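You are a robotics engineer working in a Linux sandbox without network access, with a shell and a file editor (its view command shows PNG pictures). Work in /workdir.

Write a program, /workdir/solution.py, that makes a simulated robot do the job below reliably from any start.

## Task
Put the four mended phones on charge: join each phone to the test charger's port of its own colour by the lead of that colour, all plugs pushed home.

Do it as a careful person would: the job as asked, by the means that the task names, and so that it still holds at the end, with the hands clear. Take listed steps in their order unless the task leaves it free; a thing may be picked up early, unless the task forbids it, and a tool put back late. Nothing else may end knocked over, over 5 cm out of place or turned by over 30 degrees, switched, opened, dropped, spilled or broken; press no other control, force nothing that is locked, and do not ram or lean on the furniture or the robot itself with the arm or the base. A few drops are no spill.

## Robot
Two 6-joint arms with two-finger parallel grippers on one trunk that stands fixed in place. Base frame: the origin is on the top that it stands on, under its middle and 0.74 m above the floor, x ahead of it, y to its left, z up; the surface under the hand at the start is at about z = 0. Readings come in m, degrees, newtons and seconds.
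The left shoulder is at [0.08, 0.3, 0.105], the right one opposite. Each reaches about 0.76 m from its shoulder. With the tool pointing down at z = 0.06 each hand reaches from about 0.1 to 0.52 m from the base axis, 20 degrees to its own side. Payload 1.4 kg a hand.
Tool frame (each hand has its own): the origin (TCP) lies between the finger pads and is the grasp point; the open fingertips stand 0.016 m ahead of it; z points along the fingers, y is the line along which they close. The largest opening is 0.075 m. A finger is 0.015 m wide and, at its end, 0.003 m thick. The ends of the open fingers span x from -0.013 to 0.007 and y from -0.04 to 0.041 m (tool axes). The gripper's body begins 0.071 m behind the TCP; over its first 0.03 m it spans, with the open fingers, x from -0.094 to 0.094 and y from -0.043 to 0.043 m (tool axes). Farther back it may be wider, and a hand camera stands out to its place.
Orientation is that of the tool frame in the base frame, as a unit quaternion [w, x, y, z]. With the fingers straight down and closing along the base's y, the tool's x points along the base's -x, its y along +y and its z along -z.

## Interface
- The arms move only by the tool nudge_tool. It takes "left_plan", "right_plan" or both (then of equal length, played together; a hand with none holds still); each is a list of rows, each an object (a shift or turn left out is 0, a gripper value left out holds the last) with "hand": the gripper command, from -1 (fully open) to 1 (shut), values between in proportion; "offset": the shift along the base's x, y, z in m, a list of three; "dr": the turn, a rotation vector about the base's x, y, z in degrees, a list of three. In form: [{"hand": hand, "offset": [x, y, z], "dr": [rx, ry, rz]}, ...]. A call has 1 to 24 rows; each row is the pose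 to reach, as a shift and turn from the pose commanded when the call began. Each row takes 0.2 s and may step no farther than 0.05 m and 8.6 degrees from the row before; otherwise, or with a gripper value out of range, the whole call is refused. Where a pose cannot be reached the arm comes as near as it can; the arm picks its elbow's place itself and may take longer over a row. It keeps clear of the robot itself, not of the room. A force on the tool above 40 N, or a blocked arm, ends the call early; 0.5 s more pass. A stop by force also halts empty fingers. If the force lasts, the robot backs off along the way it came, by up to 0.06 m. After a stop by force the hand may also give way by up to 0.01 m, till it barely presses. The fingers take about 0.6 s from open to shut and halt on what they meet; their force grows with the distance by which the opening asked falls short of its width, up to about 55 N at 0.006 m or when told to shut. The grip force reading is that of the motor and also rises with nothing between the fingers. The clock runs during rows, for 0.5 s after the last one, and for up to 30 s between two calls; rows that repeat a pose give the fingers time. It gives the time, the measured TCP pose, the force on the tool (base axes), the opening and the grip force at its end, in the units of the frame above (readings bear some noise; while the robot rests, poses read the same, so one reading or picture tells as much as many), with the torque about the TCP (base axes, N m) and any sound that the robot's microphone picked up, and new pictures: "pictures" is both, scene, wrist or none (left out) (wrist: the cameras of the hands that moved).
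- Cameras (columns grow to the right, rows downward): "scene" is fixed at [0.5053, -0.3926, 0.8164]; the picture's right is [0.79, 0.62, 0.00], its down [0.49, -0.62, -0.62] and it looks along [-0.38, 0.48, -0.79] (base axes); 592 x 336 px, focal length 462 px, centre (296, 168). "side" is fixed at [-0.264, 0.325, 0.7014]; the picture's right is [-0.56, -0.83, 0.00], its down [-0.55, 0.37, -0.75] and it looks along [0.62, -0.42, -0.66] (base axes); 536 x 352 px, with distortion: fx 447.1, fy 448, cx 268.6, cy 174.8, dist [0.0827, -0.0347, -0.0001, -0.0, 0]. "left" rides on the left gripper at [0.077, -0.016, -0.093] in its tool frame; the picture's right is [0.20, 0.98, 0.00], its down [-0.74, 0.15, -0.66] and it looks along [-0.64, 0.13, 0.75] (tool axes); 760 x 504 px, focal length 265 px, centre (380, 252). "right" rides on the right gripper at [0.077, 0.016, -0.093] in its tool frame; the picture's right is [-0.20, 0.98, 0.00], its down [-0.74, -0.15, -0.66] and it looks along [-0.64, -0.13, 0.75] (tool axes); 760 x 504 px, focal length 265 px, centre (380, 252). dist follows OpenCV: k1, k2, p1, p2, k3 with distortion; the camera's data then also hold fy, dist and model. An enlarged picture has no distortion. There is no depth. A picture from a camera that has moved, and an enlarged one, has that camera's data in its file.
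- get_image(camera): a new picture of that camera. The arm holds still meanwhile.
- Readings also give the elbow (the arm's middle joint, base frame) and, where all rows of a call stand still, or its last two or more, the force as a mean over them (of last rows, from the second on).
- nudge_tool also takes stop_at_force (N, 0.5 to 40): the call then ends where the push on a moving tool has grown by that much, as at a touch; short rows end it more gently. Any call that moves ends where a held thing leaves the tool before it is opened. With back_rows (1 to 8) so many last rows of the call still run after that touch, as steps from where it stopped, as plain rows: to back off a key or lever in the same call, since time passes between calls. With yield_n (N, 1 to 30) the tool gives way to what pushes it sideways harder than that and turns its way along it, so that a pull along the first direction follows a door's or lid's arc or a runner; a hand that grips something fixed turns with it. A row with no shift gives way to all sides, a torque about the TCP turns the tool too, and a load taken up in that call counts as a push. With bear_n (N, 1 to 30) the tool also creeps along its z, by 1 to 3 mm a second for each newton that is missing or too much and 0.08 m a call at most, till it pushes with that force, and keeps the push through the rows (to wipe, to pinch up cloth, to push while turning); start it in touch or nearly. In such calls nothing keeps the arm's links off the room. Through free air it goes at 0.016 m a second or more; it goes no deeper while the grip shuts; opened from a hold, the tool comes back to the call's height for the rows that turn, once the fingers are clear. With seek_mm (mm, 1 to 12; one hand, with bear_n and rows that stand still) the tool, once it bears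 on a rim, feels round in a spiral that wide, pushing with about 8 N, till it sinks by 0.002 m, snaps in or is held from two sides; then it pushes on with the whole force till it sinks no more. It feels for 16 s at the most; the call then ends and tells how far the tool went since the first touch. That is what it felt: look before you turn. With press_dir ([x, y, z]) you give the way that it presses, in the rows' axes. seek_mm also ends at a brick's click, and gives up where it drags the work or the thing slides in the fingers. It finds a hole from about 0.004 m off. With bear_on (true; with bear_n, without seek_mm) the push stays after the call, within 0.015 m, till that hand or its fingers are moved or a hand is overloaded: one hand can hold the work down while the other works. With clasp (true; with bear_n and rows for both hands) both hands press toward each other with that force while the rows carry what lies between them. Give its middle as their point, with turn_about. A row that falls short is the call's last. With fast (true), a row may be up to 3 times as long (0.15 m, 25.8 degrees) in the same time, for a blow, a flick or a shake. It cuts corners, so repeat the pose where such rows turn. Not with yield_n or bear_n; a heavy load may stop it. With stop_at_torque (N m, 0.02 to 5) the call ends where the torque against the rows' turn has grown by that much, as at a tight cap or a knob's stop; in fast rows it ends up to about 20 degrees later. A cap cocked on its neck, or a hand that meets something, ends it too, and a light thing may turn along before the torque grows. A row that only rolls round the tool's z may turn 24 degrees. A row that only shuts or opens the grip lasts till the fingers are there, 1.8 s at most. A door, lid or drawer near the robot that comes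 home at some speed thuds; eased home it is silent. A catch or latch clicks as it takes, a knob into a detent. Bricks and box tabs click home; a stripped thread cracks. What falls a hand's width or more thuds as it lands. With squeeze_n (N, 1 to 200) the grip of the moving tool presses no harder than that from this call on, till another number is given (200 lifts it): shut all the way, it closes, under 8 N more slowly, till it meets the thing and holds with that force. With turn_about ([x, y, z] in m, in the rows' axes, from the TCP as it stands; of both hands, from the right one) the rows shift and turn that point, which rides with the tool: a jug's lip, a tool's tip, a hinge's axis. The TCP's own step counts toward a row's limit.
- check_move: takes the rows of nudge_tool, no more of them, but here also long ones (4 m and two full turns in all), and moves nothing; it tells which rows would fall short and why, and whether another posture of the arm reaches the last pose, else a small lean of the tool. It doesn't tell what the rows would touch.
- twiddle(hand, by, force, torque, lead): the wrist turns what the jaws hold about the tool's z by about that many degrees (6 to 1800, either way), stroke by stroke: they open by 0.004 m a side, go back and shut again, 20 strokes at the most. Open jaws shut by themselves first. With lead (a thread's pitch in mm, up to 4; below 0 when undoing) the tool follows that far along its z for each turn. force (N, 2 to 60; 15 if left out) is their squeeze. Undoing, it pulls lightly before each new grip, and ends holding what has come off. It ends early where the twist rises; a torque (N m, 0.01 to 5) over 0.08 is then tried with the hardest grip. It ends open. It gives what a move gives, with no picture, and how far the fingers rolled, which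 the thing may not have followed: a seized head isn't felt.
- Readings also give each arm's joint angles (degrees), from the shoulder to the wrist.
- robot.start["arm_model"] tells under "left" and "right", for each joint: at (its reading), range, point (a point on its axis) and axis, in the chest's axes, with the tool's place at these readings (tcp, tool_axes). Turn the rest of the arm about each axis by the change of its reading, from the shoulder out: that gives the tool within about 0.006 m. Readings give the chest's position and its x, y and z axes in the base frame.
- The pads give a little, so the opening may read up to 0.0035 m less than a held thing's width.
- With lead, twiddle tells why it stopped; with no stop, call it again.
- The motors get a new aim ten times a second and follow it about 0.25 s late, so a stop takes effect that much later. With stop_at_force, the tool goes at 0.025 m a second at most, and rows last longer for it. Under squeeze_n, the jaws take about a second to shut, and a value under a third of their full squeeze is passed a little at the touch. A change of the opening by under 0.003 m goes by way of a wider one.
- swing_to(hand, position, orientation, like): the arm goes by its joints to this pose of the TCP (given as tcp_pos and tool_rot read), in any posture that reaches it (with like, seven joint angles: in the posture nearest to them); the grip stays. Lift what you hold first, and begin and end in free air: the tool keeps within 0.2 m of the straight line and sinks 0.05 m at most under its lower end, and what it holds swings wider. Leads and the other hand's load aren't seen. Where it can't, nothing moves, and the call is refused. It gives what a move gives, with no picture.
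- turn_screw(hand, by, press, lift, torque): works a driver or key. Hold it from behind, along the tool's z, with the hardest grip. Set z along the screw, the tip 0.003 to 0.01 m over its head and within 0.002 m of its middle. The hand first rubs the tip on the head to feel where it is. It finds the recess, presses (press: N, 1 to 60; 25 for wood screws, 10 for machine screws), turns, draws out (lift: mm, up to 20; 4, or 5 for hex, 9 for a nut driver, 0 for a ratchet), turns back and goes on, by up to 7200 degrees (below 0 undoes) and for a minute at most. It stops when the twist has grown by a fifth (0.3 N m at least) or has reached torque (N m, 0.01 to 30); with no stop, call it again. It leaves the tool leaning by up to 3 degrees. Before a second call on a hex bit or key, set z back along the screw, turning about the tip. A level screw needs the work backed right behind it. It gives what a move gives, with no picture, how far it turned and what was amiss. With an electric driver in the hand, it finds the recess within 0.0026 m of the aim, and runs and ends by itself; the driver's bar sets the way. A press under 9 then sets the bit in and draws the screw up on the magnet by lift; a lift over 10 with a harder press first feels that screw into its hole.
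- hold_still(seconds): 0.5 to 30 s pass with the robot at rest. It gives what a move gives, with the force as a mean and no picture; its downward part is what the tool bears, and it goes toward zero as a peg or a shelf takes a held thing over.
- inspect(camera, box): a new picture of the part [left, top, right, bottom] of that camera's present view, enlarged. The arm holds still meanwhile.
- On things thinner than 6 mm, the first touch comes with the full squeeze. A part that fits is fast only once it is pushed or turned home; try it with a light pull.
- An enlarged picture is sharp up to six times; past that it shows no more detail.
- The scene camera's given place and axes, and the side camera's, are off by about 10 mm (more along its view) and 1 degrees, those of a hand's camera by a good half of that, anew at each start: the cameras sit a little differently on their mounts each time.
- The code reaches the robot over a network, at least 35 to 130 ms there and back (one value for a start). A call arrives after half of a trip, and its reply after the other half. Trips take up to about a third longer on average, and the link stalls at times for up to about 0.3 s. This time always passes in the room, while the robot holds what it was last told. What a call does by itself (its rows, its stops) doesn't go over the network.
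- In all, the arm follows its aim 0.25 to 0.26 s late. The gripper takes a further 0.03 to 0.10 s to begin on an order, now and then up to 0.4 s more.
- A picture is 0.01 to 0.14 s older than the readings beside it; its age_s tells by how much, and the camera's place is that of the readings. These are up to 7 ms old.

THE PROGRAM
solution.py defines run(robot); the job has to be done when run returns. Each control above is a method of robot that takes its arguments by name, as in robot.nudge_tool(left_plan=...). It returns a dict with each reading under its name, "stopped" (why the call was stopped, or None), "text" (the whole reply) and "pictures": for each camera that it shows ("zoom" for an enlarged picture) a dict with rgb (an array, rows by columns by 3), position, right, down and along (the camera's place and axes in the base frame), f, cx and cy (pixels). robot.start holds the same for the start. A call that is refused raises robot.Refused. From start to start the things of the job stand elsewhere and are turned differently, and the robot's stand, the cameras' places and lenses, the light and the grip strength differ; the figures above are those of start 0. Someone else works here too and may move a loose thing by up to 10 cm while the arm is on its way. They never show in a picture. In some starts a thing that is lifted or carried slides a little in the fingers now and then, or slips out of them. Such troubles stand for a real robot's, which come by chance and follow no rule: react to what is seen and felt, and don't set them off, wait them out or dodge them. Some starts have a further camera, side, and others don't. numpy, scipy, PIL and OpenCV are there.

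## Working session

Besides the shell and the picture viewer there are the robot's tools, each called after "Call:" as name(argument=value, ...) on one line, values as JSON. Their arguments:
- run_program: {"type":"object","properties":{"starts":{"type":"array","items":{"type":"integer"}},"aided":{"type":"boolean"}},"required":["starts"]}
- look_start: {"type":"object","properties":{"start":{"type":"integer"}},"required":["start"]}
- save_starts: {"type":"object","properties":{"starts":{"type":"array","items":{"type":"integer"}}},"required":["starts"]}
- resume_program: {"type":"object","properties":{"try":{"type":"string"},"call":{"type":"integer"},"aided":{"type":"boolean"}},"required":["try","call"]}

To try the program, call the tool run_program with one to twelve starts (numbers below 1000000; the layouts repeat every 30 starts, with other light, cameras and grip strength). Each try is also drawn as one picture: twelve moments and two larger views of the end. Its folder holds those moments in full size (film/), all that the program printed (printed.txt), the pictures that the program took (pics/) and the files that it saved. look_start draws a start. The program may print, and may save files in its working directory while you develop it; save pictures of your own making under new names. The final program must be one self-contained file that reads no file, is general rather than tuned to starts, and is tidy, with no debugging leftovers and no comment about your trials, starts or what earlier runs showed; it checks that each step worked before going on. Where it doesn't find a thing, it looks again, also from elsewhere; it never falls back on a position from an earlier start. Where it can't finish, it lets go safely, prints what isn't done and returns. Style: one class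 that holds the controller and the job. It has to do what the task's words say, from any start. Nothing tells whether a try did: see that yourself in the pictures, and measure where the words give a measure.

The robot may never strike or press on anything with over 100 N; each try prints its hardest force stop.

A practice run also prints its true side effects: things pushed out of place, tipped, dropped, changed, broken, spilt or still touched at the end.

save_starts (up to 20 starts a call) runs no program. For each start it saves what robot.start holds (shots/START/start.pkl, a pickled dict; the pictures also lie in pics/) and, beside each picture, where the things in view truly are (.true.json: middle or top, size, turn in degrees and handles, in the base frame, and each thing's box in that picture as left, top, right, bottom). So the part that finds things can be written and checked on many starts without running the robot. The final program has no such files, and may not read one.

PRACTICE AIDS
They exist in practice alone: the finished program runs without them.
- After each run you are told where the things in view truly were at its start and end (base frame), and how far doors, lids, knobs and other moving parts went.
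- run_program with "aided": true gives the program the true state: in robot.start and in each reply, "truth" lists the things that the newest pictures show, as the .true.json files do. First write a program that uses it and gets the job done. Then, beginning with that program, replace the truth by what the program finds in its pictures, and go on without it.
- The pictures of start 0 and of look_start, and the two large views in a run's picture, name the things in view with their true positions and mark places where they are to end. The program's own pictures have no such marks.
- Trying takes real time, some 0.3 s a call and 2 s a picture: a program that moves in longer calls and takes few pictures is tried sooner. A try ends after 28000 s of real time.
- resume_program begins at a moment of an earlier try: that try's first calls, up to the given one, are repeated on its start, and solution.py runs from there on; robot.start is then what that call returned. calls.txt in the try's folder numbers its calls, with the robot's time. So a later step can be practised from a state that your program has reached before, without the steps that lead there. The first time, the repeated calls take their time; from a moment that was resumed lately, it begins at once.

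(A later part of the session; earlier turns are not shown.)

View /workdir/scratch/a.png

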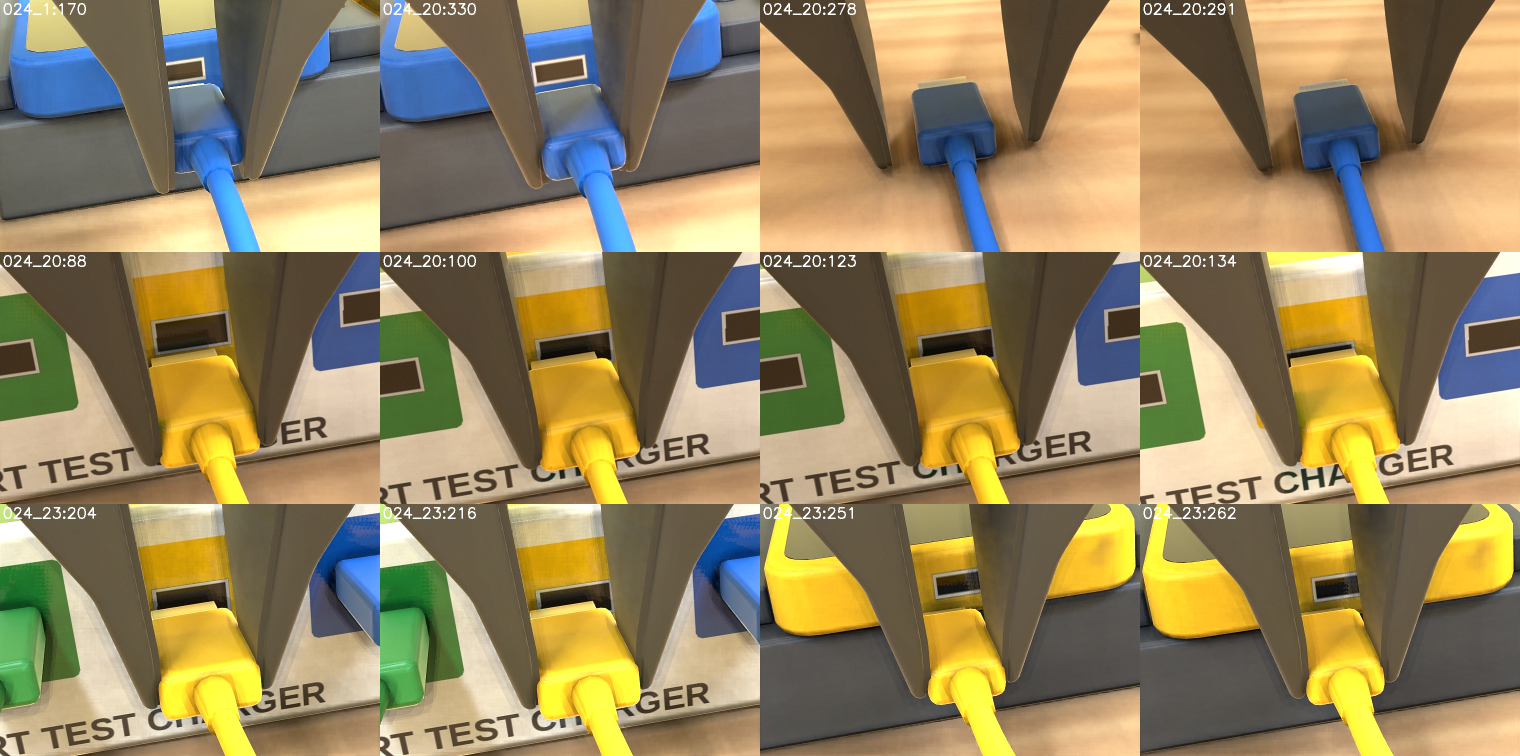

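```bash
cd /workdir && wc -l src/*.py && cat src/a_geom.py src/a_plan.py
```

```text
  161 src/a_geom.py
   34 src/a_plan.py
  360 src/b_vision.py
  343 src/c_arm.py
  292 src/d_job.py
  189 src/e_plan.py
   53 src/z_dev.py
 1432 total
"""Put four phones on charge: each lead joins the phone and the charger port of its own colour.

The hand cameras find the ports and the plugs. Each plug is picked up, measured in the hand,
lined up with its port by sight, pushed home and checked.
"""
from collections import Counter
from contextlib import suppress
from itertools import permutations

import cv2
import numpy as np
from scipy.ndimage import map_coordinates
from scipy.optimize import least_squares

HANDS = ("left", "right")
COLOURS = ("red", "green", "yellow", "blue")
KINDS = ("wide", "narrow")

# Sizes of the parts, m. A plug's frame lies in the middle of its body, x towards its metal tip.
BODY = {"wide": np.array([0.0230, 0.0158, 0.0081]), "narrow": np.array([0.0210, 0.0120, 0.0070])}
BODY_RADIUS = 0.002
SHELL = {"wide": 0.009, "narrow": 0.007}
SLOT = {"wide": np.array([0.01395, 0.00635]), "narrow": np.array([0.01025, 0.0044])}  # mid-rim
RIM = 0.00067
PORT_HEIGHT = 0.031
CABLE_LENGTH = 0.28
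TETHER = 0.195  # farther apart than this, one plug tows the other
SIDING = 0.195  # so far from the ports a loose plug is clear of every lead that is plugged in

# The hand. TIP is the rear corner of the finger ends in the tool frame.
TIP = np.array([0.0047, 0.0, 0.0185])
TIP_INSET = 0.0017
FULL_OPENING = 0.075
TILT = 25.0
GRIP_DEPTH = 0.005  # from the rear of a plug's body to TIP
CARRY_HEIGHT = 0.064  # of the TCP with a plug in the fingers
TRAVEL_HEIGHT = 0.082
JOINTS = [0, 1, 3, 4, 5, 6]
DEADBAND = np.radians([0.45, 1.2, 1.0, 0.7, 0.85, 0.65])
STIFFNESS = np.array([80.0, 80.0, 80.0, 10.0, 10.0, 10.0])  # N m / rad
CORNERS = np.array([[a, b, c] for a in (-1, 1) for b in (-1, 1) for c in (-1, 1)], float)
TABLE = np.stack(np.meshgrid(np.arange(0.05, 0.50, 0.001), np.arange(-0.50, 0.55, 0.001), 0.004), -1)[:, :, 0]


# ---------------------------------------------------------------- geometry

def rot(vector):
    return cv2.Rodrigues(np.asarray(vector, float))[0]


def rotvec(matrix):
    skew = np.array([matrix[2, 1] - matrix[1, 2], matrix[0, 2] - matrix[2, 0], matrix[1, 0] - matrix[0, 1]]) / 2
    sine, cosine = np.linalg.norm(skew), (np.trace(matrix) - 1) / 2
    if sine < 1e-6:
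        return skew if cosine > 0 else cv2.Rodrigues(np.ascontiguousarray(matrix))[0].ravel()
    return skew / sine * np.arctan2(sine, cosine)


def frame(position=(0, 0, 0), axes=np.eye(3)):
    pose = np.eye(4)
    pose[:3, :3], pose[:3, 3] = axes, position
    return pose


def inv(pose):
    return frame(-pose[:3, :3].T @ pose[:3, 3], pose[:3, :3].T)


def apply(pose, points):
    return np.asarray(points) @ pose[:3, :3].T + pose[:3, 3]


def unit(vectors):
    return vectors / (np.linalg.norm(vectors, axis=-1, keepdims=True) + 1e-12)


def square_up(matrix):
    u, _, vt = np.linalg.svd(matrix)
    return u @ vt


def quaternion_matrix(quaternion):
    w, v = quaternion[0], np.array(quaternion[1:], float)
    return rot(unit(v) * 2 * np.arctan2(np.linalg.norm(v), w))


def heading(pose):
    return np.arctan2(pose[1, 0], pose[0, 0])


def level(position, yaw):
    return frame(position, rot([0, 0, yaw]))


def hand_axes(yaw, tilt):
    """Tool axes with the camera looking along yaw (rad) and the fingers leaning ahead by tilt (deg)."""
    return rot([0, 0, yaw]) @ rot([0, -np.radians(tilt), 0]) @ np.diag([-1.0, 1.0, -1.0])


def pitch(pose):
    return -np.arcsin(pose[2, 0])


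def unrolled(pose):
    return frame(pose[:3, 3], rot([0, 0, heading(pose)]) @ rot([0, pitch(pose), 0]))


def raised(pose, height):
    """The pose, lifted to at least this height."""
    return frame([0, 0, max(0.0, height - pose[2, 3])]) @ pose


def grip_pose(kind, tilt=TILT):
    """The tool in the frame of a plug that it grips."""
    axes = hand_axes(0, tilt)
    return frame(np.array([GRIP_DEPTH - BODY[kind][0] / 2, 0, -BODY[kind][2] / 2]) - axes @ TIP, axes)


def nose_of(kind):
    """The end of a plug's metal tip, in the plug's frame."""
    return frame([BODY[kind][0] / 2 + SHELL[kind], 0, 0])


def between(a, b, share):
    turn = rot(rotvec(b[:3, :3] @ a[:3, :3].T) * share)
    return frame(a[:3, 3] + (b[:3, 3] - a[:3, 3]) * share, turn @ a[:3, :3])


def gap(a, b):
    """Distance (m) and angle (deg) between two poses."""
    return np.linalg.norm(a[:3, 3] - b[:3, 3]), np.degrees(np.linalg.norm(rotvec(a[:3, :3] @ b[:3, :3].T)))


def forward(chain, q, jacobian=False):
    """Tool pose at joint angles q, and on request its Jacobian."""
    turn, shift, axes, points = np.eye(3), np.zeros(3), [], []
    for axis, point, angle in zip(chain["axes"], chain["points"], q - chain["home"]):
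        axes.append(turn @ axis)
        points.append(turn @ point + shift)
        step = rot(axis * angle)
        shift = shift + turn @ (point - step @ point)
        turn = turn @ step
    pose = frame(shift, turn) @ chain["tool"]
    if not jacobian:
        return pose
    axes = np.array(axes)
    return pose, np.vstack([np.cross(axes, pose[:3, 3] - np.array(points)).T, axes.T])


def inverse(chain, pose, q):
    """Joint angles near q that reach the pose, or None."""
    q = np.array(q, float)
    for _ in range(40):
        now, jac = forward(chain, q, True)
        error = np.r_[pose[:3, 3] - now[:3, 3], rotvec(pose[:3, :3] @ now[:3, :3].T)]
        if np.abs(error).max() < 1e-6:
            return q
        step = np.linalg.solve(jac.T @ jac + 1e-7 * np.eye(6), jac.T @ error)
        q += step * min(1.0, 0.4 / np.abs(step).max())
    return None


# ---------------------------------------------------------------- the leads on the table

def partner_of(name):
    return name[0], KINDS[name[1] == "wide"]


def lead_shape(first, second):
    """Plan view of a lead between two plug poses: points from the middle of one plug to that of the other."""
    ends = [pose[:2, 3] - 0.02 * pose[:2, 0] for pose in (first, second)]
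    t, reach = np.linspace(0, 1, 36)[:, None], np.arange(0.02, 0.25, 0.005)[:, None, None]
    curves = ((1 - t) ** 3 * ends[0] + 3 * t * (1 - t) ** 2 * (ends[0] - reach * first[:2, 0])
              + 3 * t ** 2 * (1 - t) * (ends[1] - reach * second[:2, 0]) + t ** 3 * ends[1])
    lengths = np.linalg.norm(np.diff(curves, axis=1), axis=2).sum(1)
    return np.vstack([first[:2, 3], curves[np.abs(lengths - CABLE_LENGTH).argmin()], second[:2, 3]])


def outside(plug, shape):
    """How far a plug lies outside the loop of a lead, m; below 0 inside."""
    return -cv2.pointPolygonTest(shape.astype(np.float32), tuple(plug[:2, 3]), True)


def room_round(plug, points, along=(-0.014, -0.006, 0.002)):
    """Distance from places on a plug's axis, by default where the fingers come down, to the nearest of some points."""
    axis = plug[:2, 3] + np.array(along)[:, None] * plug[:2, 0]
    return np.linalg.norm(axis[:, None] - points, axis=2).min(initial=1.0)


def towed(plug, partner, side):
    """About where a loose plug ends up when its partner, on whose given side it lies, is taken to a pose."""
    offset = apply(inv(partner), plug[:3, 3])
    offset[1] = side * max(side * offset[1], 0.09)
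    offset[:2] *= min(1.0, TETHER / np.linalg.norm(offset[:2]))
    return level(apply(partner, offset), heading(partner) + side * 0.6)
```

```bash
cd /workdir && cat src/b_vision.py
```

```text
# ---------------------------------------------------------------- pictures

def rays(pic, pixels):
    """Unit rays, in the camera's frame, through pixels."""
    flat = (np.atleast_2d(pixels) + 0.5 - [pic["cx"], pic["cy"]]) / pic["f"]
    return unit(np.c_[flat, np.ones(len(flat))])


def project(pic, points):
    points = np.asarray(points)
    return points[..., :2] / np.maximum(points[..., 2:], 1e-3) * pic["f"] + [pic["cx"] - 0.5, pic["cy"] - 0.5]


def sample(image, pixels):
    where = [pixels[..., 1], pixels[..., 0]]
    if image.ndim == 2:
        return map_coordinates(image, where, order=1, mode="nearest")
    return np.stack([map_coordinates(image[..., c], where, order=1, mode="nearest") for c in range(3)], -1)


def in_picture(pic, pixels, margin=3):
    height, width = pic["rgb"].shape[:2]
    u, v = pixels[..., 0], pixels[..., 1]
    return (u > margin) & (v > margin) & (u < width - 1 - margin) & (v < height - 1 - margin)


def smooth(pic):
    if "smooth" not in pic:
        pic["smooth"] = cv2.GaussianBlur(pic["rgb"].astype(np.float32), (0, 0), 0.7)
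    return pic["smooth"]


def likeness(rgb, colour):
    """How much of a colour each pixel shows: about 1 on a lead, below 0.5 on wood and greys."""
    r, g, b = rgb[..., 0], rgb[..., 1], rgb[..., 2]
    top = np.maximum(rgb.max(-1), 25)
    if colour == "red":
        return (r - np.maximum(g, b)) / top / 0.55 - 0.22
    if colour == "green":
        return (g - np.maximum(r, b)) / top / 0.55 + 0.15
    if colour == "blue":
        return (np.minimum(b - r, 2.2 * (b - g))) / top / 0.7
    return (np.minimum(r, g) - b) / top / 0.32 - 0.9


def colour_map(pic, colour):
    if colour not in pic:
        pic[colour] = likeness(smooth(pic), colour)
    return pic[colour]


def finger_mask(pic):
    """Dark grey pixels."""
    rgb = smooth(pic)
    top = rgb.max(-1)
    return (top < 115) & (top - rgb.min(-1) < 8 + 0.27 * top)


def find_slots(pic):
    """Dark four-sided holes in coloured faces: a list of (colour, middle pixel, area in px)."""
    found = []
    grey = smooth(pic).mean(-1)
    for colour in COLOURS:
        mask = (colour_map(pic, colour) > 0.55).astype(np.uint8)
        outlines, tree = cv2.findContours(mask, cv2.RETR_CCOMP, cv2.CHAIN_APPROX_NONE)
        for outline, links in zip(outlines, tree[0] if outlines else []):
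            area = cv2.contourArea(outline)
            if links[3] < 0 or area < 60 or area < 0.8 * cv2.contourArea(cv2.convexHull(outline)):
                continue
            middle = outline[:, 0].mean(0)
            if sample(grey, middle[None])[0] < 110:
                found.append((colour, middle, area))
    return found


def slot_outline(kind):
    """Points along the middle of a port's rim, and their outward normals, in the port's frame."""
    points, normals = [], []
    half = SLOT[kind] / 2
    for axis, count in ((1, 20), (0, 8)):
        for sign in (-1, 1):
            for along in np.linspace(-1, 1, count) * (half[1 - axis] - 0.0007):
                point, normal = np.zeros(3), np.zeros(3)
                point[1 + axis], point[2 - axis], normal[1 + axis] = sign * half[axis], along, sign
                points.append(point)
                normals.append(normal)
    return np.array(points), np.array(normals)


def rim_points(pic, colour, kind, port, reach):
    """Where the bright rim shows, within reach (m) of where a port pose puts it.

    Gives the model points, the pixels found for them and the rim's normals in the picture.
    """
    points, normals = slot_outline(kind)
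    steps = np.linspace(-reach, reach, 41)

    def across(offsets):
        return project(pic, apply(port, points[:, None] + offsets[..., None] * normals[:, None]))

    white = smooth(pic).min(-1)
    side = max(1.1 * RIM, 3.0 * port[2, 3] / pic["f"])
    inner, outer = across(steps[None] - side), across(steps[None] + side)
    ridge = sample(white, across(steps[None])) - np.maximum(sample(white, inner), sample(white, outer))
    hole, face = sample(smooth(pic), inner), sample(colour_map(pic, colour), outer)
    ridge[(face < 0.45) | (hole.max(-1) > 150) | (likeness(hole, colour) > face - 0.25)] = 0
    best = ridge.argmax(1)
    fine = steps[best][:, None] + np.linspace(-side, side, 21)
    profile = sample(white, across(fine))
    floor = np.maximum(profile[:, 0], profile[:, -1])[:, None]
    weight = np.maximum(profile - floor - 0.25 * (profile.max(1, keepdims=True) - floor), 0)
    offsets = (weight * fine).sum(1, keepdims=True) / (weight.sum(1, keepdims=True) + 1e-9)
    pixels = across(offsets)[:, 0]
    tangent = unit(project(pic, apply(port, points + 1e-4 * np.cross(normals, [1, 0, 0])))
                   - project(pic, apply(port, points)))
    strength = ridge.max(1)
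    good = (strength > max(8, 0.3 * np.percentile(strength, 90))) & (weight.sum(1) > 0) & in_picture(pic, pixels)
    return points[good], pixels[good], np.c_[-tangent[:, 1], tangent[:, 0]][good]


def moved(pose, change):
    """The pose shifted by change[:3] and turned about its origin by change[3:], both in its own axes."""
    return pose @ frame(change[:3], rot(change[3:]))


def fit_port(pic, colour, kind, guess, spread, turn=1.0, reach=0.002):
    """Pose of a port in the camera's frame (x into the port), or None.

    The guess is trusted to spread (m) along the line of sight and to turn (deg).
    """
    sight = guess[:3, :3].T @ unit(guess[:3, 3])
    change = np.zeros(6)
    for reach in (reach, reach / 2, 0.0005):
        points, pixels, normals = rim_points(pic, colour, kind, moved(guess, change), reach)
        if len(points) < 12:
            return None

        def misfit(x):
            off = ((project(pic, apply(moved(guess, x), points)) - pixels) * normals).sum(1)
            pull = np.r_[x[:3] / 0.01, x[:3] @ sight / spread, x[3:] / np.radians(turn)]
            return np.r_[np.sign(off) * np.sqrt(np.log1p((off / 0.7) ** 2)), pull]

        change = least_squares(misfit, change, x_scale=[0.001] * 3 + [0.01] * 3, method="lm").x
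    pose = moved(guess, change)
    good = np.abs(((project(pic, apply(pose, points)) - pixels) * normals).sum(1)) < 1.2
    ends = np.abs(points[:, 1]) > SLOT[kind][0] / 2 - 1e-6
    if (good & ends).sum() < 3 or (good & ~ends).sum() < 8:
        return None
    return {"pose": pose, "share": good.sum() / 56, "points": points[good], "pixels": pixels[good],
            "normals": normals[good]}


def other_colours(pic, colour):
    return np.any([colour_map(pic, other) > 0.6 for other in COLOURS if other != colour], 0)


def outline_points(pic, colour, cut):
    """Sub-pixel edge points of a colour's patches, with their outward normals."""
    if (colour, cut) not in pic:
        mask = (colour_map(pic, colour) > cut).astype(np.uint8)
        points, normals = [np.zeros((0, 2))], [np.zeros((0, 2))]
        lag, stride = (4, 3) if pic["f"] > 600 else (2, 1)
        for outline in cv2.findContours(mask, cv2.RETR_LIST, cv2.CHAIN_APPROX_NONE)[0]:
            if len(outline) > 20:
                chain = outline[:, 0].astype(float)
                tangent = unit(np.roll(chain, -lag, 0) - np.roll(chain, lag, 0))
                points.append(chain[::stride])
                normals.append(np.c_[-tangent[:, 1], tangent[:, 0]][::stride])
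        points, normals = np.vstack(points), np.vstack(normals)
        steps = np.arange(-lag + 0.5, lag + 1.01, 0.5)
        profile = sample(smooth(pic), points[:, None] + steps[:, None] * normals[:, None])
        chroma = profile - 0.75 * profile.mean(-1, keepdims=True)
        jump = unit(chroma[:, -1] - chroma[:, 0])
        slope = np.maximum((np.diff(chroma, axis=1) * jump[:, None]).sum(-1), 0) ** 2
        points = points + normals * ((slope * (steps[1:] - 0.25)).sum(1) / (slope.sum(1) + 1e-9))[:, None]
        keep = in_picture(pic, points)
        pic[colour, cut] = points[keep], normals[keep]
    return pic[colour, cut]


def outline_distance(directions, plug, kind):
    """How far rays pass outside a plug body's outline, m; below 0 inside."""
    along = unit(plug[:3, 3])
    right = unit(np.cross([0, 1, 0], along))
    view = np.array([right, np.cross(along, right), along])
    corners = apply(plug, CORNERS * (BODY[kind] / 2 - BODY_RADIUS)) @ view.T
    directions = directions @ view.T
    flat = corners[:, :2] / corners[:, 2:]
    first = cv2.convexHull((flat * 1000).astype(np.float32), returnPoints=False).ravel()
    second = np.roll(first, -1)
    edge = flat[second] - flat[first]
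    offset = (directions[:, :2] / directions[:, 2:])[:, None] - flat[first]
    share = np.clip((offset * edge).sum(2) / (edge * edge).sum(1), 0, 1)
    distance = np.linalg.norm(offset - share[..., None] * edge, axis=2)
    nearest, rows = distance.argmin(1), np.arange(len(directions))
    inside = (edge[:, 0] * offset[..., 1] - edge[:, 1] * offset[..., 0] > 0).all(1)
    share = share[rows, nearest]
    depth = (1 - share) * corners[first[nearest], 2] + share * corners[second[nearest], 2]
    return np.where(inside, -1, 1) * distance[rows, nearest] * depth - BODY_RADIUS


def body_outline(pic, plug, kind, tip=False):
    """A plug body's outline in the picture, as a polygon; on request with its metal tip."""
    ball = unit(np.array([[a, b, c] for a in range(-2, 3) for b in range(-2, 3) for c in range(-2, 3)], float))
    surface = ((CORNERS * (BODY[kind] / 2 - BODY_RADIUS))[:, None] + BODY_RADIUS * ball).reshape(-1, 3)
    if tip:
        surface = np.vstack([surface, apply(nose_of(kind), CORNERS * np.r_[0.001, SLOT[kind] / 2])])
    return cv2.convexHull(project(pic, apply(plug, surface)).astype(np.float32))[:, 0]


def fit_plug(pic, colour, kind, guess, spread, **options):
    """The best of the fits of a plug's outline; its top may mirror the room and look pale."""
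    best = None
    for cut in (0.5, 0.33, 0.18):
        fit = fit_outline(pic, colour, kind, guess, np.array(spread), cut, **options)
        if fit and (not best or fit["share"] > 1.05 * best["share"]):
            best = fit
    return best


def fit_outline(pic, colour, kind, guess, spread, cut, gate=0.003, hidden=None, ends_only=False):
    """Pose of a plug in the camera's frame from its outline, or None.

    spread: how far the guess may be off along (m) and about (deg) the plug's own axes.
    hidden: a mask of things in front, whose edges are not the plug's.
    ends_only: go by its front and rear edge alone, as the fingers cover its sides.
    """
    points, normals = outline_points(pic, colour, cut)
    near = rays(pic, points) @ unit(guess[:3, 3]) > np.cos((0.016 + gate) / np.linalg.norm(guess[:3, 3]))
    if hidden is not None:
        near &= sample(hidden.astype(np.float32), points + 4 * normals) < 0.5
    if ends_only:
        across = unit(np.diff(project(pic, apply(guess, [[0, 0, 0], [0, 0.001, 0]])), axis=0)[0])
        near &= np.abs(normals @ across) < 0.3
    points, normals = points[near], normals[near]
    if len(points) < 20:
        return None
    sight, beside = rays(pic, points), rays(pic, points + normals)
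    pixel = np.linalg.norm(beside - sight, axis=1) * np.linalg.norm(guess[:3, 3])
    spread = np.r_[spread[:3], np.radians(spread[3:])]
    finest = max(0.00012, 0.45 * np.median(pixel))
    change = np.zeros(6)
    for gate in np.geomspace(gate, 3 * finest, 5):
        pose = moved(guess, change)
        distance = outline_distance(sight, pose, kind)
        use = (np.abs(distance) < gate) & (outline_distance(beside, pose, kind) - distance > 0.8 * pixel)
        if use.sum() < 14:
            return None

        def misfit(x):
            off = outline_distance(sight[use], moved(guess, x), kind) / (gate / 3)
            return np.r_[np.sign(off) * np.sqrt(np.log1p(off ** 2) * 60 / max(use.sum(), 60)), x / spread]

        change = least_squares(misfit, change, x_scale=[0.001] * 3 + [0.05] * 3, method="lm", max_nfev=60).x
    pose = moved(guess, change)
    good = use & (np.abs(outline_distance(sight, pose, kind)) < 1.5 * finest)
    length = cv2.arcLength(body_outline(pic, pose, kind), True)
    return {"pose": pose, "share": good.sum() * (3.3 if pic["f"] > 600 else 1.1) / length, "pixels": points[good]}


def match_plug(pic, colour, place, turns, kinds, slack=0.007, hidden=None):
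    """The plug that best explains a coloured patch near a place: (score, kind, pose in the camera's frame).

    turns: the axes, in the camera's frame, that the plug may have.
    """
    cell, half = 0.0005, 48
    reach = half + int(slack / cell)
    along = unit(place)
    right = unit(np.cross([0, 1, 0], along))
    view = np.array([right, np.cross(along, right)])
    grid = np.arange(-reach, reach + 1) * cell
    pixels = project(pic, place + grid[None, :, None] * view[0] + grid[:, None, None] * view[1])
    patch = np.clip((sample(colour_map(pic, colour), pixels) - (0.3 if colour == "blue" else 0.5)) * 5, -1, 1) * in_picture(pic, pixels)
    if hidden is not None:
        patch *= 1 - sample(hidden.astype(np.float32), pixels)
    best = (-1.0, None, None)
    for kind in kinds:
        for axes in turns:
            def flat(points):
                return np.round((np.asarray(points) @ axes.T @ view.T / cell + half) * 16).astype(np.int32)

            hull = cv2.convexHull(flat(CORNERS * (BODY[kind] / 2 - BODY_RADIUS)))
            tail = flat([[-BODY[kind][0] / 2 - 0.001, 0, 0], [-BODY[kind][0] / 2 - 0.008, 0, 0]])
            mould = np.zeros((2 * half + 1,) * 2, np.float32)
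            cv2.polylines(mould, [hull], True, -1, int(2 * (BODY_RADIUS + 0.003) / cell), shift=4)
            cv2.polylines(mould, [tail], False, 0, int(0.008 / cell), shift=4)
            cv2.polylines(mould, [tail], False, 2, int(0.003 / cell), shift=4)
            cv2.polylines(mould, [hull], True, 1, int(2 * BODY_RADIUS / cell), shift=4)
            cv2.fillConvexPoly(mould, hull, 1, shift=4)
            scores = cv2.matchTemplate(patch.astype(np.float32), mould, cv2.TM_CCORR) / np.abs(mould).sum()
            _, score, _, corner = cv2.minMaxLoc(scores)
            if score > best[0]:
                best = (score, kind, frame(place + (np.array(corner) - reach + half) * cell @ view, axes))
    return best


def table_view(pic, hidden):
    """Which cells of the table a picture shows, and for each colour those that have it."""
    points = apply(inv(pic["pose"]), TABLE)
    pixels = project(pic, points)
    seen = in_picture(pic, pixels) & (points[..., 2] > 0.03)
    seen &= np.linalg.norm(TABLE - pic["pose"][:3, 3], axis=-1) < 1.8 * pic["pose"][2, 3]
    seen[seen] = sample(hidden.astype(np.float32), pixels[seen]) < 0.5
    masks = {colour: np.zeros(seen.shape, np.uint8) for colour in COLOURS}
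    for colour, mask in masks.items():
        mask[seen] = sample(colour_map(pic, colour), pixels[seen]) > 0.5
    return seen, masks


def thick_patches(mask):
    """Places on the table where a colour's mask is broader than a cable."""
    mask = cv2.morphologyEx(mask, cv2.MORPH_OPEN, cv2.getStructuringElement(cv2.MORPH_ELLIPSE, (7, 7)))
    count, labels, stats, _ = cv2.connectedComponentsWithStats(mask)
    places = []
    for k in range(1, count):
        if 60 < stats[k, 4] < 2500:
            cells = TABLE[labels == k]
            long = np.linalg.svd(cells - cells.mean(0), full_matrices=False)[2][0]
            ends = (-0.012, 0, 0.012) if stats[k, 4] > 700 else (0,)
            places += [cells.mean(0) + long * end for end in ends]
    return places


def match_port(pic, colour, kind, guess, cover, reach=0.004):
    """A partly hidden port, sought in the plane of its face: (pose, length of rim seen in m), or None.

    cover: the outline, in the picture, of the plug in front of it.
    """
    cell = 0.0001
    half = np.round(SLOT[kind] / 2 / cell).astype(int)
    side, span = int(round(RIM / cell)) + 1, int(reach / cell)
    y, z = np.meshgrid(*[np.arange(-n - span - side, n + span + side + 1) * cell for n in half])
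    pixels = project(pic, apply(guess, np.stack([0 * y, y, z], -1)))
    mask = np.zeros(pic["rgb"].shape[:2], np.uint8)
    cv2.fillConvexPoly(mask, np.round(cover).astype(np.int32), 1)
    clear = sample(cv2.dilate(mask, np.ones((7, 7), np.uint8)), pixels) == 0
    rgb = sample(smooth(pic), pixels)
    white, top, face = np.log(rgb.min(-1) + 12), rgb.max(-1), likeness(rgb, colour)
    total = 0
    for axis in (0, 1):
        for sign in (-1, 1):
            def beside(image, way):
                return np.roll(image, -way * sign * side, 1 - axis)

            ridge = np.clip((white - np.maximum(beside(white, 1), beside(white, -1))) / 0.5, 0, 1)
            ridge *= clear & (beside(face, 1) > 0.4) & ((beside(top, -1) < 0.8 * beside(top, 1)) | ~beside(clear, -1))
            line = np.zeros(2 * (half[::-1] + side) + 1, np.float32)
            index = [slice(side, -side)] * 2
            index[1 - axis] = side + half[axis] * (1 + sign)
            line[tuple(index)] = cell * (1 if axis else 2)
            total = total + cv2.matchTemplate(ridge.astype(np.float32), line, cv2.TM_CCORR)
    if total.max() < 0.002:
        return None
    weight = np.maximum(total - 0.93 * total.max(), 0)
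    labels = cv2.connectedComponents((weight > 0).astype(np.uint8))[1]
    weight *= labels == labels.flat[total.argmax()]
    shift = (np.indices(total.shape) * weight).sum((1, 2)) / weight.sum() - span
    return guess @ frame([0, shift[1] * cell, shift[0] * cell]), total.max()
```

```bash
cd /workdir && cat src/c_arm.py
```

```text
def find_fingertips(pic):
    """Pixels of the two finger ends in a close picture of the open hand, or None."""
    dark = finger_mask(pic)
    mask = cv2.morphologyEx(dark[:-len(dark) // 6].astype(np.uint8), cv2.MORPH_OPEN, np.ones((5, 5), np.uint8))
    count, labels, stats, _ = cv2.connectedComponentsWithStats(mask)
    rooted = [k for k in range(1, count) if stats[k, 1] + stats[k, 3] == mask.shape[0] and stats[k, 4] > 600]
    rows, columns = np.nonzero(np.isin(labels, rooted))
    tips = []
    for half in (columns < mask.shape[1] / 2, columns >= mask.shape[1] / 2):
        if not half.any() or rows[half].min() < 5:
            return None
        top = rows[half].min()
        end = half & (rows < top + 0.007 * pic["f"])
        if np.ptp(columns[end]) > 0.04 * pic["f"]:
            return None
        tips.append([columns[end].mean(), top + 0.001 * pic["f"]])
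    return np.array(tips)


class Trouble(Exception):
    """A step did not work."""


class PhoneCharging:
    """The controller of both arms, and the job."""

    def __init__(self, robot):
        self.robot = robot
        self.reading = robot.start
        self.arms = {hand: self.new_arm(hand) for hand in HANDS}
        self.ports = {}
        self.sightings = []
        self.plugs = {}
        self.done = set()
        self.scores = {}  # of the plugs that were seen since the last move
        self.cables = {colour: np.zeros((0, 2)) for colour in COLOURS}
        self.sides = {}
        self.reach = {}
        self.setbacks = Counter()
        self.shifts = Counter()
        self.searched = False
        self.held = None
        self.row = level([0.42, 0, PORT_HEIGHT], 0)

    def note(self, *words):
        pass

    # ------------------------------------------------------------ the arms

    def new_arm(self, hand):
        start = self.robot.start
        model = start["arm_model"][hand]
        chest = frame(start["chest position"], np.array(start["chest axes"]).T)
        chain = {"home": np.radians(model["at"])[JOINTS],
                 "axes": unit(np.array(model["axis"])[JOINTS] @ chest[:3, :3].T),
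                 "points": apply(chest, np.array(model["point"])[JOINTS]),
                 "tool": chest @ frame(model["tcp"], square_up(np.array(model["tool_axes"]).T))}
        pic = start["pictures"][hand]
        mount = inv(chain["tool"]) @ self.read_camera(pic)
        lens = {"f": pic["f"], "cx": pic["cx"], "cy": pic["cy"], "size": np.array(pic["rgb"].shape[1::-1])}
        return {"chain": chain, "range": np.radians(model["range"])[JOINTS], "side": 1 if hand == "left" else -1,
                "q": chain["home"].copy(), "aim": chain["home"].copy(), "edges": np.array([-DEADBAND, DEADBAND]),
                "parked": True, "lens": lens, "read_mount": mount, "mount": mount.copy(), "error": np.zeros(9)}

    @staticmethod
    def read_camera(pic):
        return frame(pic["position"], square_up(np.array([pic["right"], pic["down"], pic["along"]]).T))

    def take(self, reply):
        """Keep a reply's readings; the joint angles are sharpened by the finer reading of the tool."""
        self.reading = reply
        for hand, arm in self.arms.items():
            coarse = np.radians(reply[hand + "_joint angles"])[JOINTS]
            pose, jac = forward(arm["chain"], coarse, True)
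            turn = rotvec(quaternion_matrix(reply[hand + "_tool_rot"]) @ pose[:3, :3].T)
            error = np.r_[np.array(reply[hand + "_tcp_pos"]) - pose[:3, 3], turn]
            weight = np.array([14.0] * 3 + [1.0] * 3)
            system = np.vstack([jac * weight[:, None], np.eye(6)])
            arm["q"] = coarse + np.linalg.lstsq(system, np.r_[error * weight, np.zeros(6)], rcond=None)[0]
        return reply

    def tool(self, hand, q=None, error=None):
        """Best estimate of the tool's true pose."""
        arm = self.arms[hand]
        q, error = arm["q"] if q is None else q, arm["error"] if error is None else error
        return forward(arm["chain"], q + error[:6]) @ frame(error[6:])

    def solve(self, hand, pose, near=None, margin=2.5):
        """Joint readings at which the tool truly has this pose, or None."""
        arm = self.arms[hand]
        near = arm["q"] if near is None else near
        q = inverse(arm["chain"], pose @ frame(-arm["error"][6:]), near + arm["error"][:6])
        if q is None:
            return None
        q = q - arm["error"][:6]
        low, high = (arm["range"] + np.radians([margin, -margin])).T
        return q if (q > low).all() and (q < high).all() else None

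    def can_reach(self, hand, *poses):
        return all(self.solve(hand, pose, self.seed(hand, pose), margin=4.0) is not None for pose in poses)

    def seed(self, hand, pose):
        """Rough joint angles for a pose, to start the search from."""
        arm = self.arms[hand]
        offset = pose[:3, 3] - arm["chain"]["points"][0]
        bearing = np.arctan2(offset[1], offset[0])
        yaw = np.arctan2(-pose[0, 1], pose[1, 1])
        return np.array([-arm["side"] * bearing, 0.3, 1.7, 0.9, np.pi / 2, arm["side"] * (yaw - bearing)])

    def send(self, hand, aims, **options):
        """Command joint aims, one to a row."""
        arm = self.arms[hand]
        grip = options.pop("grip", None)
        steps, last = [], arm["aim"]
        for aim in aims:
            distance, angle = gap(forward(arm["chain"], aim), forward(arm["chain"], last))
            count = int(max(1, np.ceil(distance / 0.045), np.ceil(angle / 7.5)))
            steps += [last + (aim - last) * (k + 1) / count for k in range(count)]
            last = aim
        for first in range(0, len(steps), 24):
            origin, rows = forward(arm["chain"], arm["aim"]), []
            for aim in steps[first:first + 24]:
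                pose = forward(arm["chain"], aim)
                rows.append({"offset": (pose[:3, 3] - origin[:3, 3]).tolist(),
                             "dr": np.degrees(rotvec(pose[:3, :3] @ origin[:3, :3].T)).tolist()})
                if grip is not None:
                    rows[-1]["hand"] = float(grip)
            reply = self.take(self.robot.nudge_tool(**{hand + "_plan": rows}, **options))
            arm["aim"] = aim
            if reply["stopped"] or "out of reach" in reply["text"]:
                self.note("SEND", reply["stopped"], reply["text"])
                arm["aim"] = arm["q"].copy()
                raise Trouble(f"the {hand} arm did not get through its move")
        return reply

    def follow(self, hand, path, learn=True, loads=None, **options):
        """Lead the joints along a path. Each aim runs ahead of its joint by its friction, and by loads if given."""
        arm = self.arms[hand]
        loads = np.zeros((len(path), 6)) if loads is None else loads
        middle, half = arm["edges"].mean(0), (arm["edges"][1] - arm["edges"][0]) / 2
        start, lead = arm["q"], arm["aim"] - arm["q"]
        marks = [start] + list(path)
        aims, way = [], np.zeros(6)
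        for k in range(len(path)):
            ahead = marks[min(k + 3, len(path))] - marks[k]
            way = np.clip(way + ahead / np.radians(0.06), -1, 1) if k == 0 or len(path) - k > 2 else way
            if k == 0:
                aims += [start + lead + (middle + half * way - lead) * share for share in (0.5, 0.85)]
            aims.append(path[k] + middle + half * way + loads[k])
        reply = self.send(hand, aims + [aims[-1]], **options)
        if learn:
            miss = np.clip(path[-1] - arm["q"], -0.01, 0.01) * (np.abs(way) == 1)
            arm["edges"] += miss * np.array([np.where(way < 0, 0.5, 0.15), np.where(way > 0, 0.5, 0.15)])
        return reply

    def plan(self, hand, poses, step=0.03, turn=6.0, least=1):
        """Joint path along straight lines through true tool poses, or None."""
        path, last, q = [], self.tool(hand), self.arms[hand]["q"]
        for pose in poses:
            distance, angle = gap(last, pose)
            count = int(max(least, np.ceil(distance / step - 1e-6), np.ceil(angle / turn - 1e-3)))
            for k in range(count):
                q = self.solve(hand, between(last, pose, (k + 1) / count), q, margin=1.5)
                if q is None:
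                    return None
                path.append(q)
            last = pose
        return path

    def go(self, hand, *poses, step=0.03, turn=6.0, least=1, **options):
        path = self.plan(hand, poses, step, turn, least)
        if path is None:
            raise Trouble(f"the {hand} arm cannot reach")
        return self.follow(hand, path, **options)

    def rise(self, hand):
        """Lift a hand clear of the bench; at the end of its reach, from the shoulder alone."""
        arm, tool = self.arms[hand], self.tool(hand)
        if self.plan(hand, [raised(tool, TRAVEL_HEIGHT)]) is None:
            lift = forward(arm["chain"], arm["q"], True)[1][2, 1]
            step = np.eye(6)[1] * max(0.0, TRAVEL_HEIGHT - tool[2, 3]) / lift
            self.follow(hand, [arm["q"] + step * share for share in (0.3, 0.6, 1.0)], learn=False)

    def travel(self, hand, pose, **options):
        """Take a hand to a pose by way of a height that clears the bench; the other hand makes room first."""
        arm, other = self.arms[hand], HANDS[hand == "left"]
        if not self.arms[other]["parked"]:
            self.park(other)
        arm["parked"] = False
        self.rise(hand)
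        up, over = raised(self.tool(hand), TRAVEL_HEIGHT), raised(pose, TRAVEL_HEIGHT)
        end = self.solve(hand, over, self.seed(hand, over))
        if self.plan(hand, [up, over]) is None and end is not None:
            path = (self.plan(hand, [up]) or [arm["q"]])
            self.follow(hand, path + list(np.linspace(path[-1], end, 12)[1:]), **options)
            up = over
        return self.go(hand, up, over, pose, **options)

    def open_to(self, hand, width):
        arm = self.arms[hand]
        return self.send(hand, [arm["aim"]] * 3, grip=1 - 2 * width / FULL_OPENING)

    # ------------------------------------------------------------ the cameras

    def look(self, hand, point=None, zoom=1.0):
        """A picture from a hand's camera; with a point (camera frame), an enlarged one around it."""
        arm = self.arms[hand]
        if point is None:
            pic = dict(self.robot.get_image(camera=hand)["pictures"][hand])
        else:
            size = arm["lens"]["size"]
            corner = np.clip(project(arm["lens"], point) - size / zoom / 2, 0, size - size / zoom)
            box = [int(round(value)) for value in np.r_[corner, corner + size / zoom]]
            pic = dict(self.robot.inspect(camera=hand, box=box)["pictures"]["zoom"])
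        q = inverse(arm["chain"], self.read_camera(pic) @ inv(arm["read_mount"]), arm["q"])
        pic.update(hand=hand, q=arm["q"] if q is None else q)
        pic["pose"] = self.camera(hand, pic["q"])
        return pic

    def camera(self, hand, q=None, error=None):
        return self.tool(hand, q, error) @ self.arms[hand]["mount"]

    def look_at(self, hand, place, zoom):
        return self.look(hand, apply(inv(self.camera(hand)), place), zoom)

    def find_own_fingers(self, hand):
        """Tie the camera to the fingers by where it sees their open ends, the same in two views."""
        arm, places = self.arms[hand], []
        for x, y, yaw in ((0.25, 0.22, 0), (0.24, 0.14, 0), (0.25, 0.05, -20), (0.22, 0.10, 15), (0.28, 0.0, -45),
                          (0.27, 0.18, -30), (0.21, 0.2, -10)):
            pose = frame([x, y * arm["side"], TRAVEL_HEIGHT], hand_axes(np.radians(yaw * arm["side"]), 0))
            self.travel(hand, pose, grip=-1)
            pic = self.look(hand, apply(inv(arm["read_mount"]), TIP), 3.0)
            tips = find_fingertips(pic)
            if tips is None:
                continue
            sight = rays(pic, tips) @ arm["mount"][:3, :3].T
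            span = np.array([0, self.reading[hand + "_grip_width"] + 2 * TIP_INSET, 0])
            ends = sight * np.linalg.lstsq(np.c_[-sight[0], sight[1]], span, rcond=None)[0][:, None]
            place = TIP - ends.mean(0)
            self.note("fingers", hand, (place - arm["read_mount"][:3, 3]) * 1e3, (ends[1] - ends[0]) * 1e3)
            alike = [other for other in places if np.linalg.norm(other - place) < 0.001]
            if alike:
                arm["mount"][:3, 3] = (place + alike[0]) / 2
                return
            if np.linalg.norm(ends[1] - ends[0] - span) < 0.003:
                places.append(place)
        if places:
            arm["mount"][:3, 3] = np.median(places, 0)

    def spot_ports(self, pic):
        """Measure every empty port that a picture shows; a port that is empty is not done."""
        upright = pic["pose"][:3, :3].T @ self.row[:3, :3]
        for colour, pixel, area in find_slots(pic):
            sight = rays(pic, pixel)[0]
            facing = abs(sight @ upright[:, 0])
            depths = {kind: pic["f"] * np.sqrt(np.prod(SLOT[kind] + RIM) * facing / sight[2] ** 3 / area)
                      for kind in KINDS}
            flanks = apply(frame(sight * depths["wide"], upright), [[0, y, 0] for y in (-0.018, 0.018)])
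            same = sample(colour_map(pic, colour), project(pic, flanks)) > 0.5
            kind = "narrow" if same.all() else "wide"
            guess = frame(sight * depths[kind], upright)
            if same[0] != same[1] or abs((pic["pose"] @ guess)[2, 3] - PORT_HEIGHT) > 0.04:
                continue
            fit = fit_port(pic, colour, kind, guess, 0.02, turn=5.0)
            if fit and fit["share"] > 0.7:
                self.sightings.append((pic["hand"], pic["q"], (colour, kind), fit["pose"]))
                self.ports.setdefault((colour, kind), pic["pose"] @ fit["pose"])
                self.done.discard((colour, kind))

    def calibrate(self):
        """Fit the places of the ports and the errors of both arms to all sightings of ports."""
        names = sorted(self.ports)

        def unpack(x):
            row = level([x[18], 0, PORT_HEIGHT], x[19])
            return row, {name: row @ frame(x[20 + 3 * k:23 + 3 * k]) for k, name in enumerate(names)}

        def misfit(x):
            ports, cameras, out = unpack(x)[1], {}, []
            for hand, q, name, seen in self.sightings:
                key = hand, q.tobytes()
                if key not in cameras:
                    cameras[key] = inv(self.camera(hand, q, x[:9] if hand == "left" else x[9:18]))
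                expected = cameras[key] @ ports[name]
                off, sight = seen[:3, 3] - expected[:3, 3], unit(seen[:3, 3])
                out += [(off - 0.6 * (off @ sight) * sight) / 0.0012,
                        rotvec(seen[:3, :3] @ expected[:3, :3].T) / np.radians(1.5)]
            out = np.concatenate(out)
            return np.r_[np.sign(out) * 2 * np.sqrt(np.log1p(out ** 2 / 4)), x / spread]

        spread = np.r_[([0.035] * 6 + [0.003] * 3) * 2, 10, 1, [0.001, 10, 0.001] * len(names)]
        ahead = np.median([port[0, 3] for port in self.ports.values()])
        guess = np.r_[self.arms["left"]["error"], self.arms["right"]["error"], ahead, heading(self.row),
                      np.ravel([[0, self.ports[name][1, 3], 0] for name in names])]
        x = least_squares(misfit, guess, x_scale=np.minimum(spread, 0.03), method="lm", max_nfev=1500).x
        self.arms["left"]["error"], self.arms["right"]["error"] = x[:9], x[9:18]
        self.row, self.ports = unpack(x)
        self.note("calib", len(self.sightings), np.degrees(x[:6]), x[6:9] * 1e3, np.degrees(x[9:15]), x[15:18] * 1e3,
                  "\n row", x[18], np.degrees(x[19]), {n: (p[:3, 3] * 1e3).round(1).tolist() for n, p in self.ports.items()},
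                  "\n rms", np.sqrt((misfit(x)[:-len(x)].reshape(-1, 6) ** 2).mean(0)))

    def park(self, hand):
        side = self.arms[hand]["side"]
        self.travel(hand, frame([0.37, 0.30 * side, 0.13], hand_axes(0, 10)))
        self.arms[hand]["parked"] = True

    def middle(self):
        """Pose of the middle of the charger's face."""
        across = [port[1, 3] for name, port in self.ports.items() if name[1] == "wide"]
        y = np.mean(across) if across else 0.0
        return frame([self.row[0, 3] - y * np.tan(heading(self.row)), y, PORT_HEIGHT], self.row[:3, :3])

    def view_row(self, hand, back, across, height, yaw, tilt):
        """Look for ports from a place given from the charger; across and yaw count towards the hand's own side."""
        side, middle = self.arms[hand]["side"], self.middle()
        y = side * np.clip(side * middle[1, 3] + across, -0.03, 0.33)
        pose = frame([middle[0, 3] - back, y, height], hand_axes(np.radians(yaw * side), tilt))
        if not self.can_reach(hand, pose):
            return
        self.travel(hand, pose, grip=-1)
        camera = self.camera(hand)[:3, 3]
        for turn in (-22, 22):
            y = camera[1] + (middle[0, 3] - camera[0]) * np.tan(np.radians(yaw * side + turn))
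            self.spot_ports(self.look_at(hand, [middle[0, 3], y, PORT_HEIGHT], 3.0))
        if self.ports:
            self.row[0, 3] = np.median([port[0, 3] for port in self.ports.values()])

    def survey(self):
        """Find the eight ports, and learn each arm's errors from them."""
        for hand in HANDS:
            self.find_own_fingers(hand)
            for view in ((0.08, 0.06, 0.10, 0, 25), (0.06, -0.03, 0.09, 20, 30), (0.07, 0.15, 0.09, -30, 25),
                         (0.05, 0.19, 0.09, 0, 25)):
                self.view_row(hand, *view)
        for hand in HANDS[::-1]:
            for view in ((0.09, 0.28, 0.08, 0, 25), (0.09, 0.12, 0.08, 0, 25), (0.09, 0.0, 0.08, 0, 25)):
                if len(self.ports) < len(COLOURS) * len(KINDS):
                    self.view_row(hand, *view)
        if not self.ports:
            raise Trouble("no port can be seen")
        self.calibrate()
```

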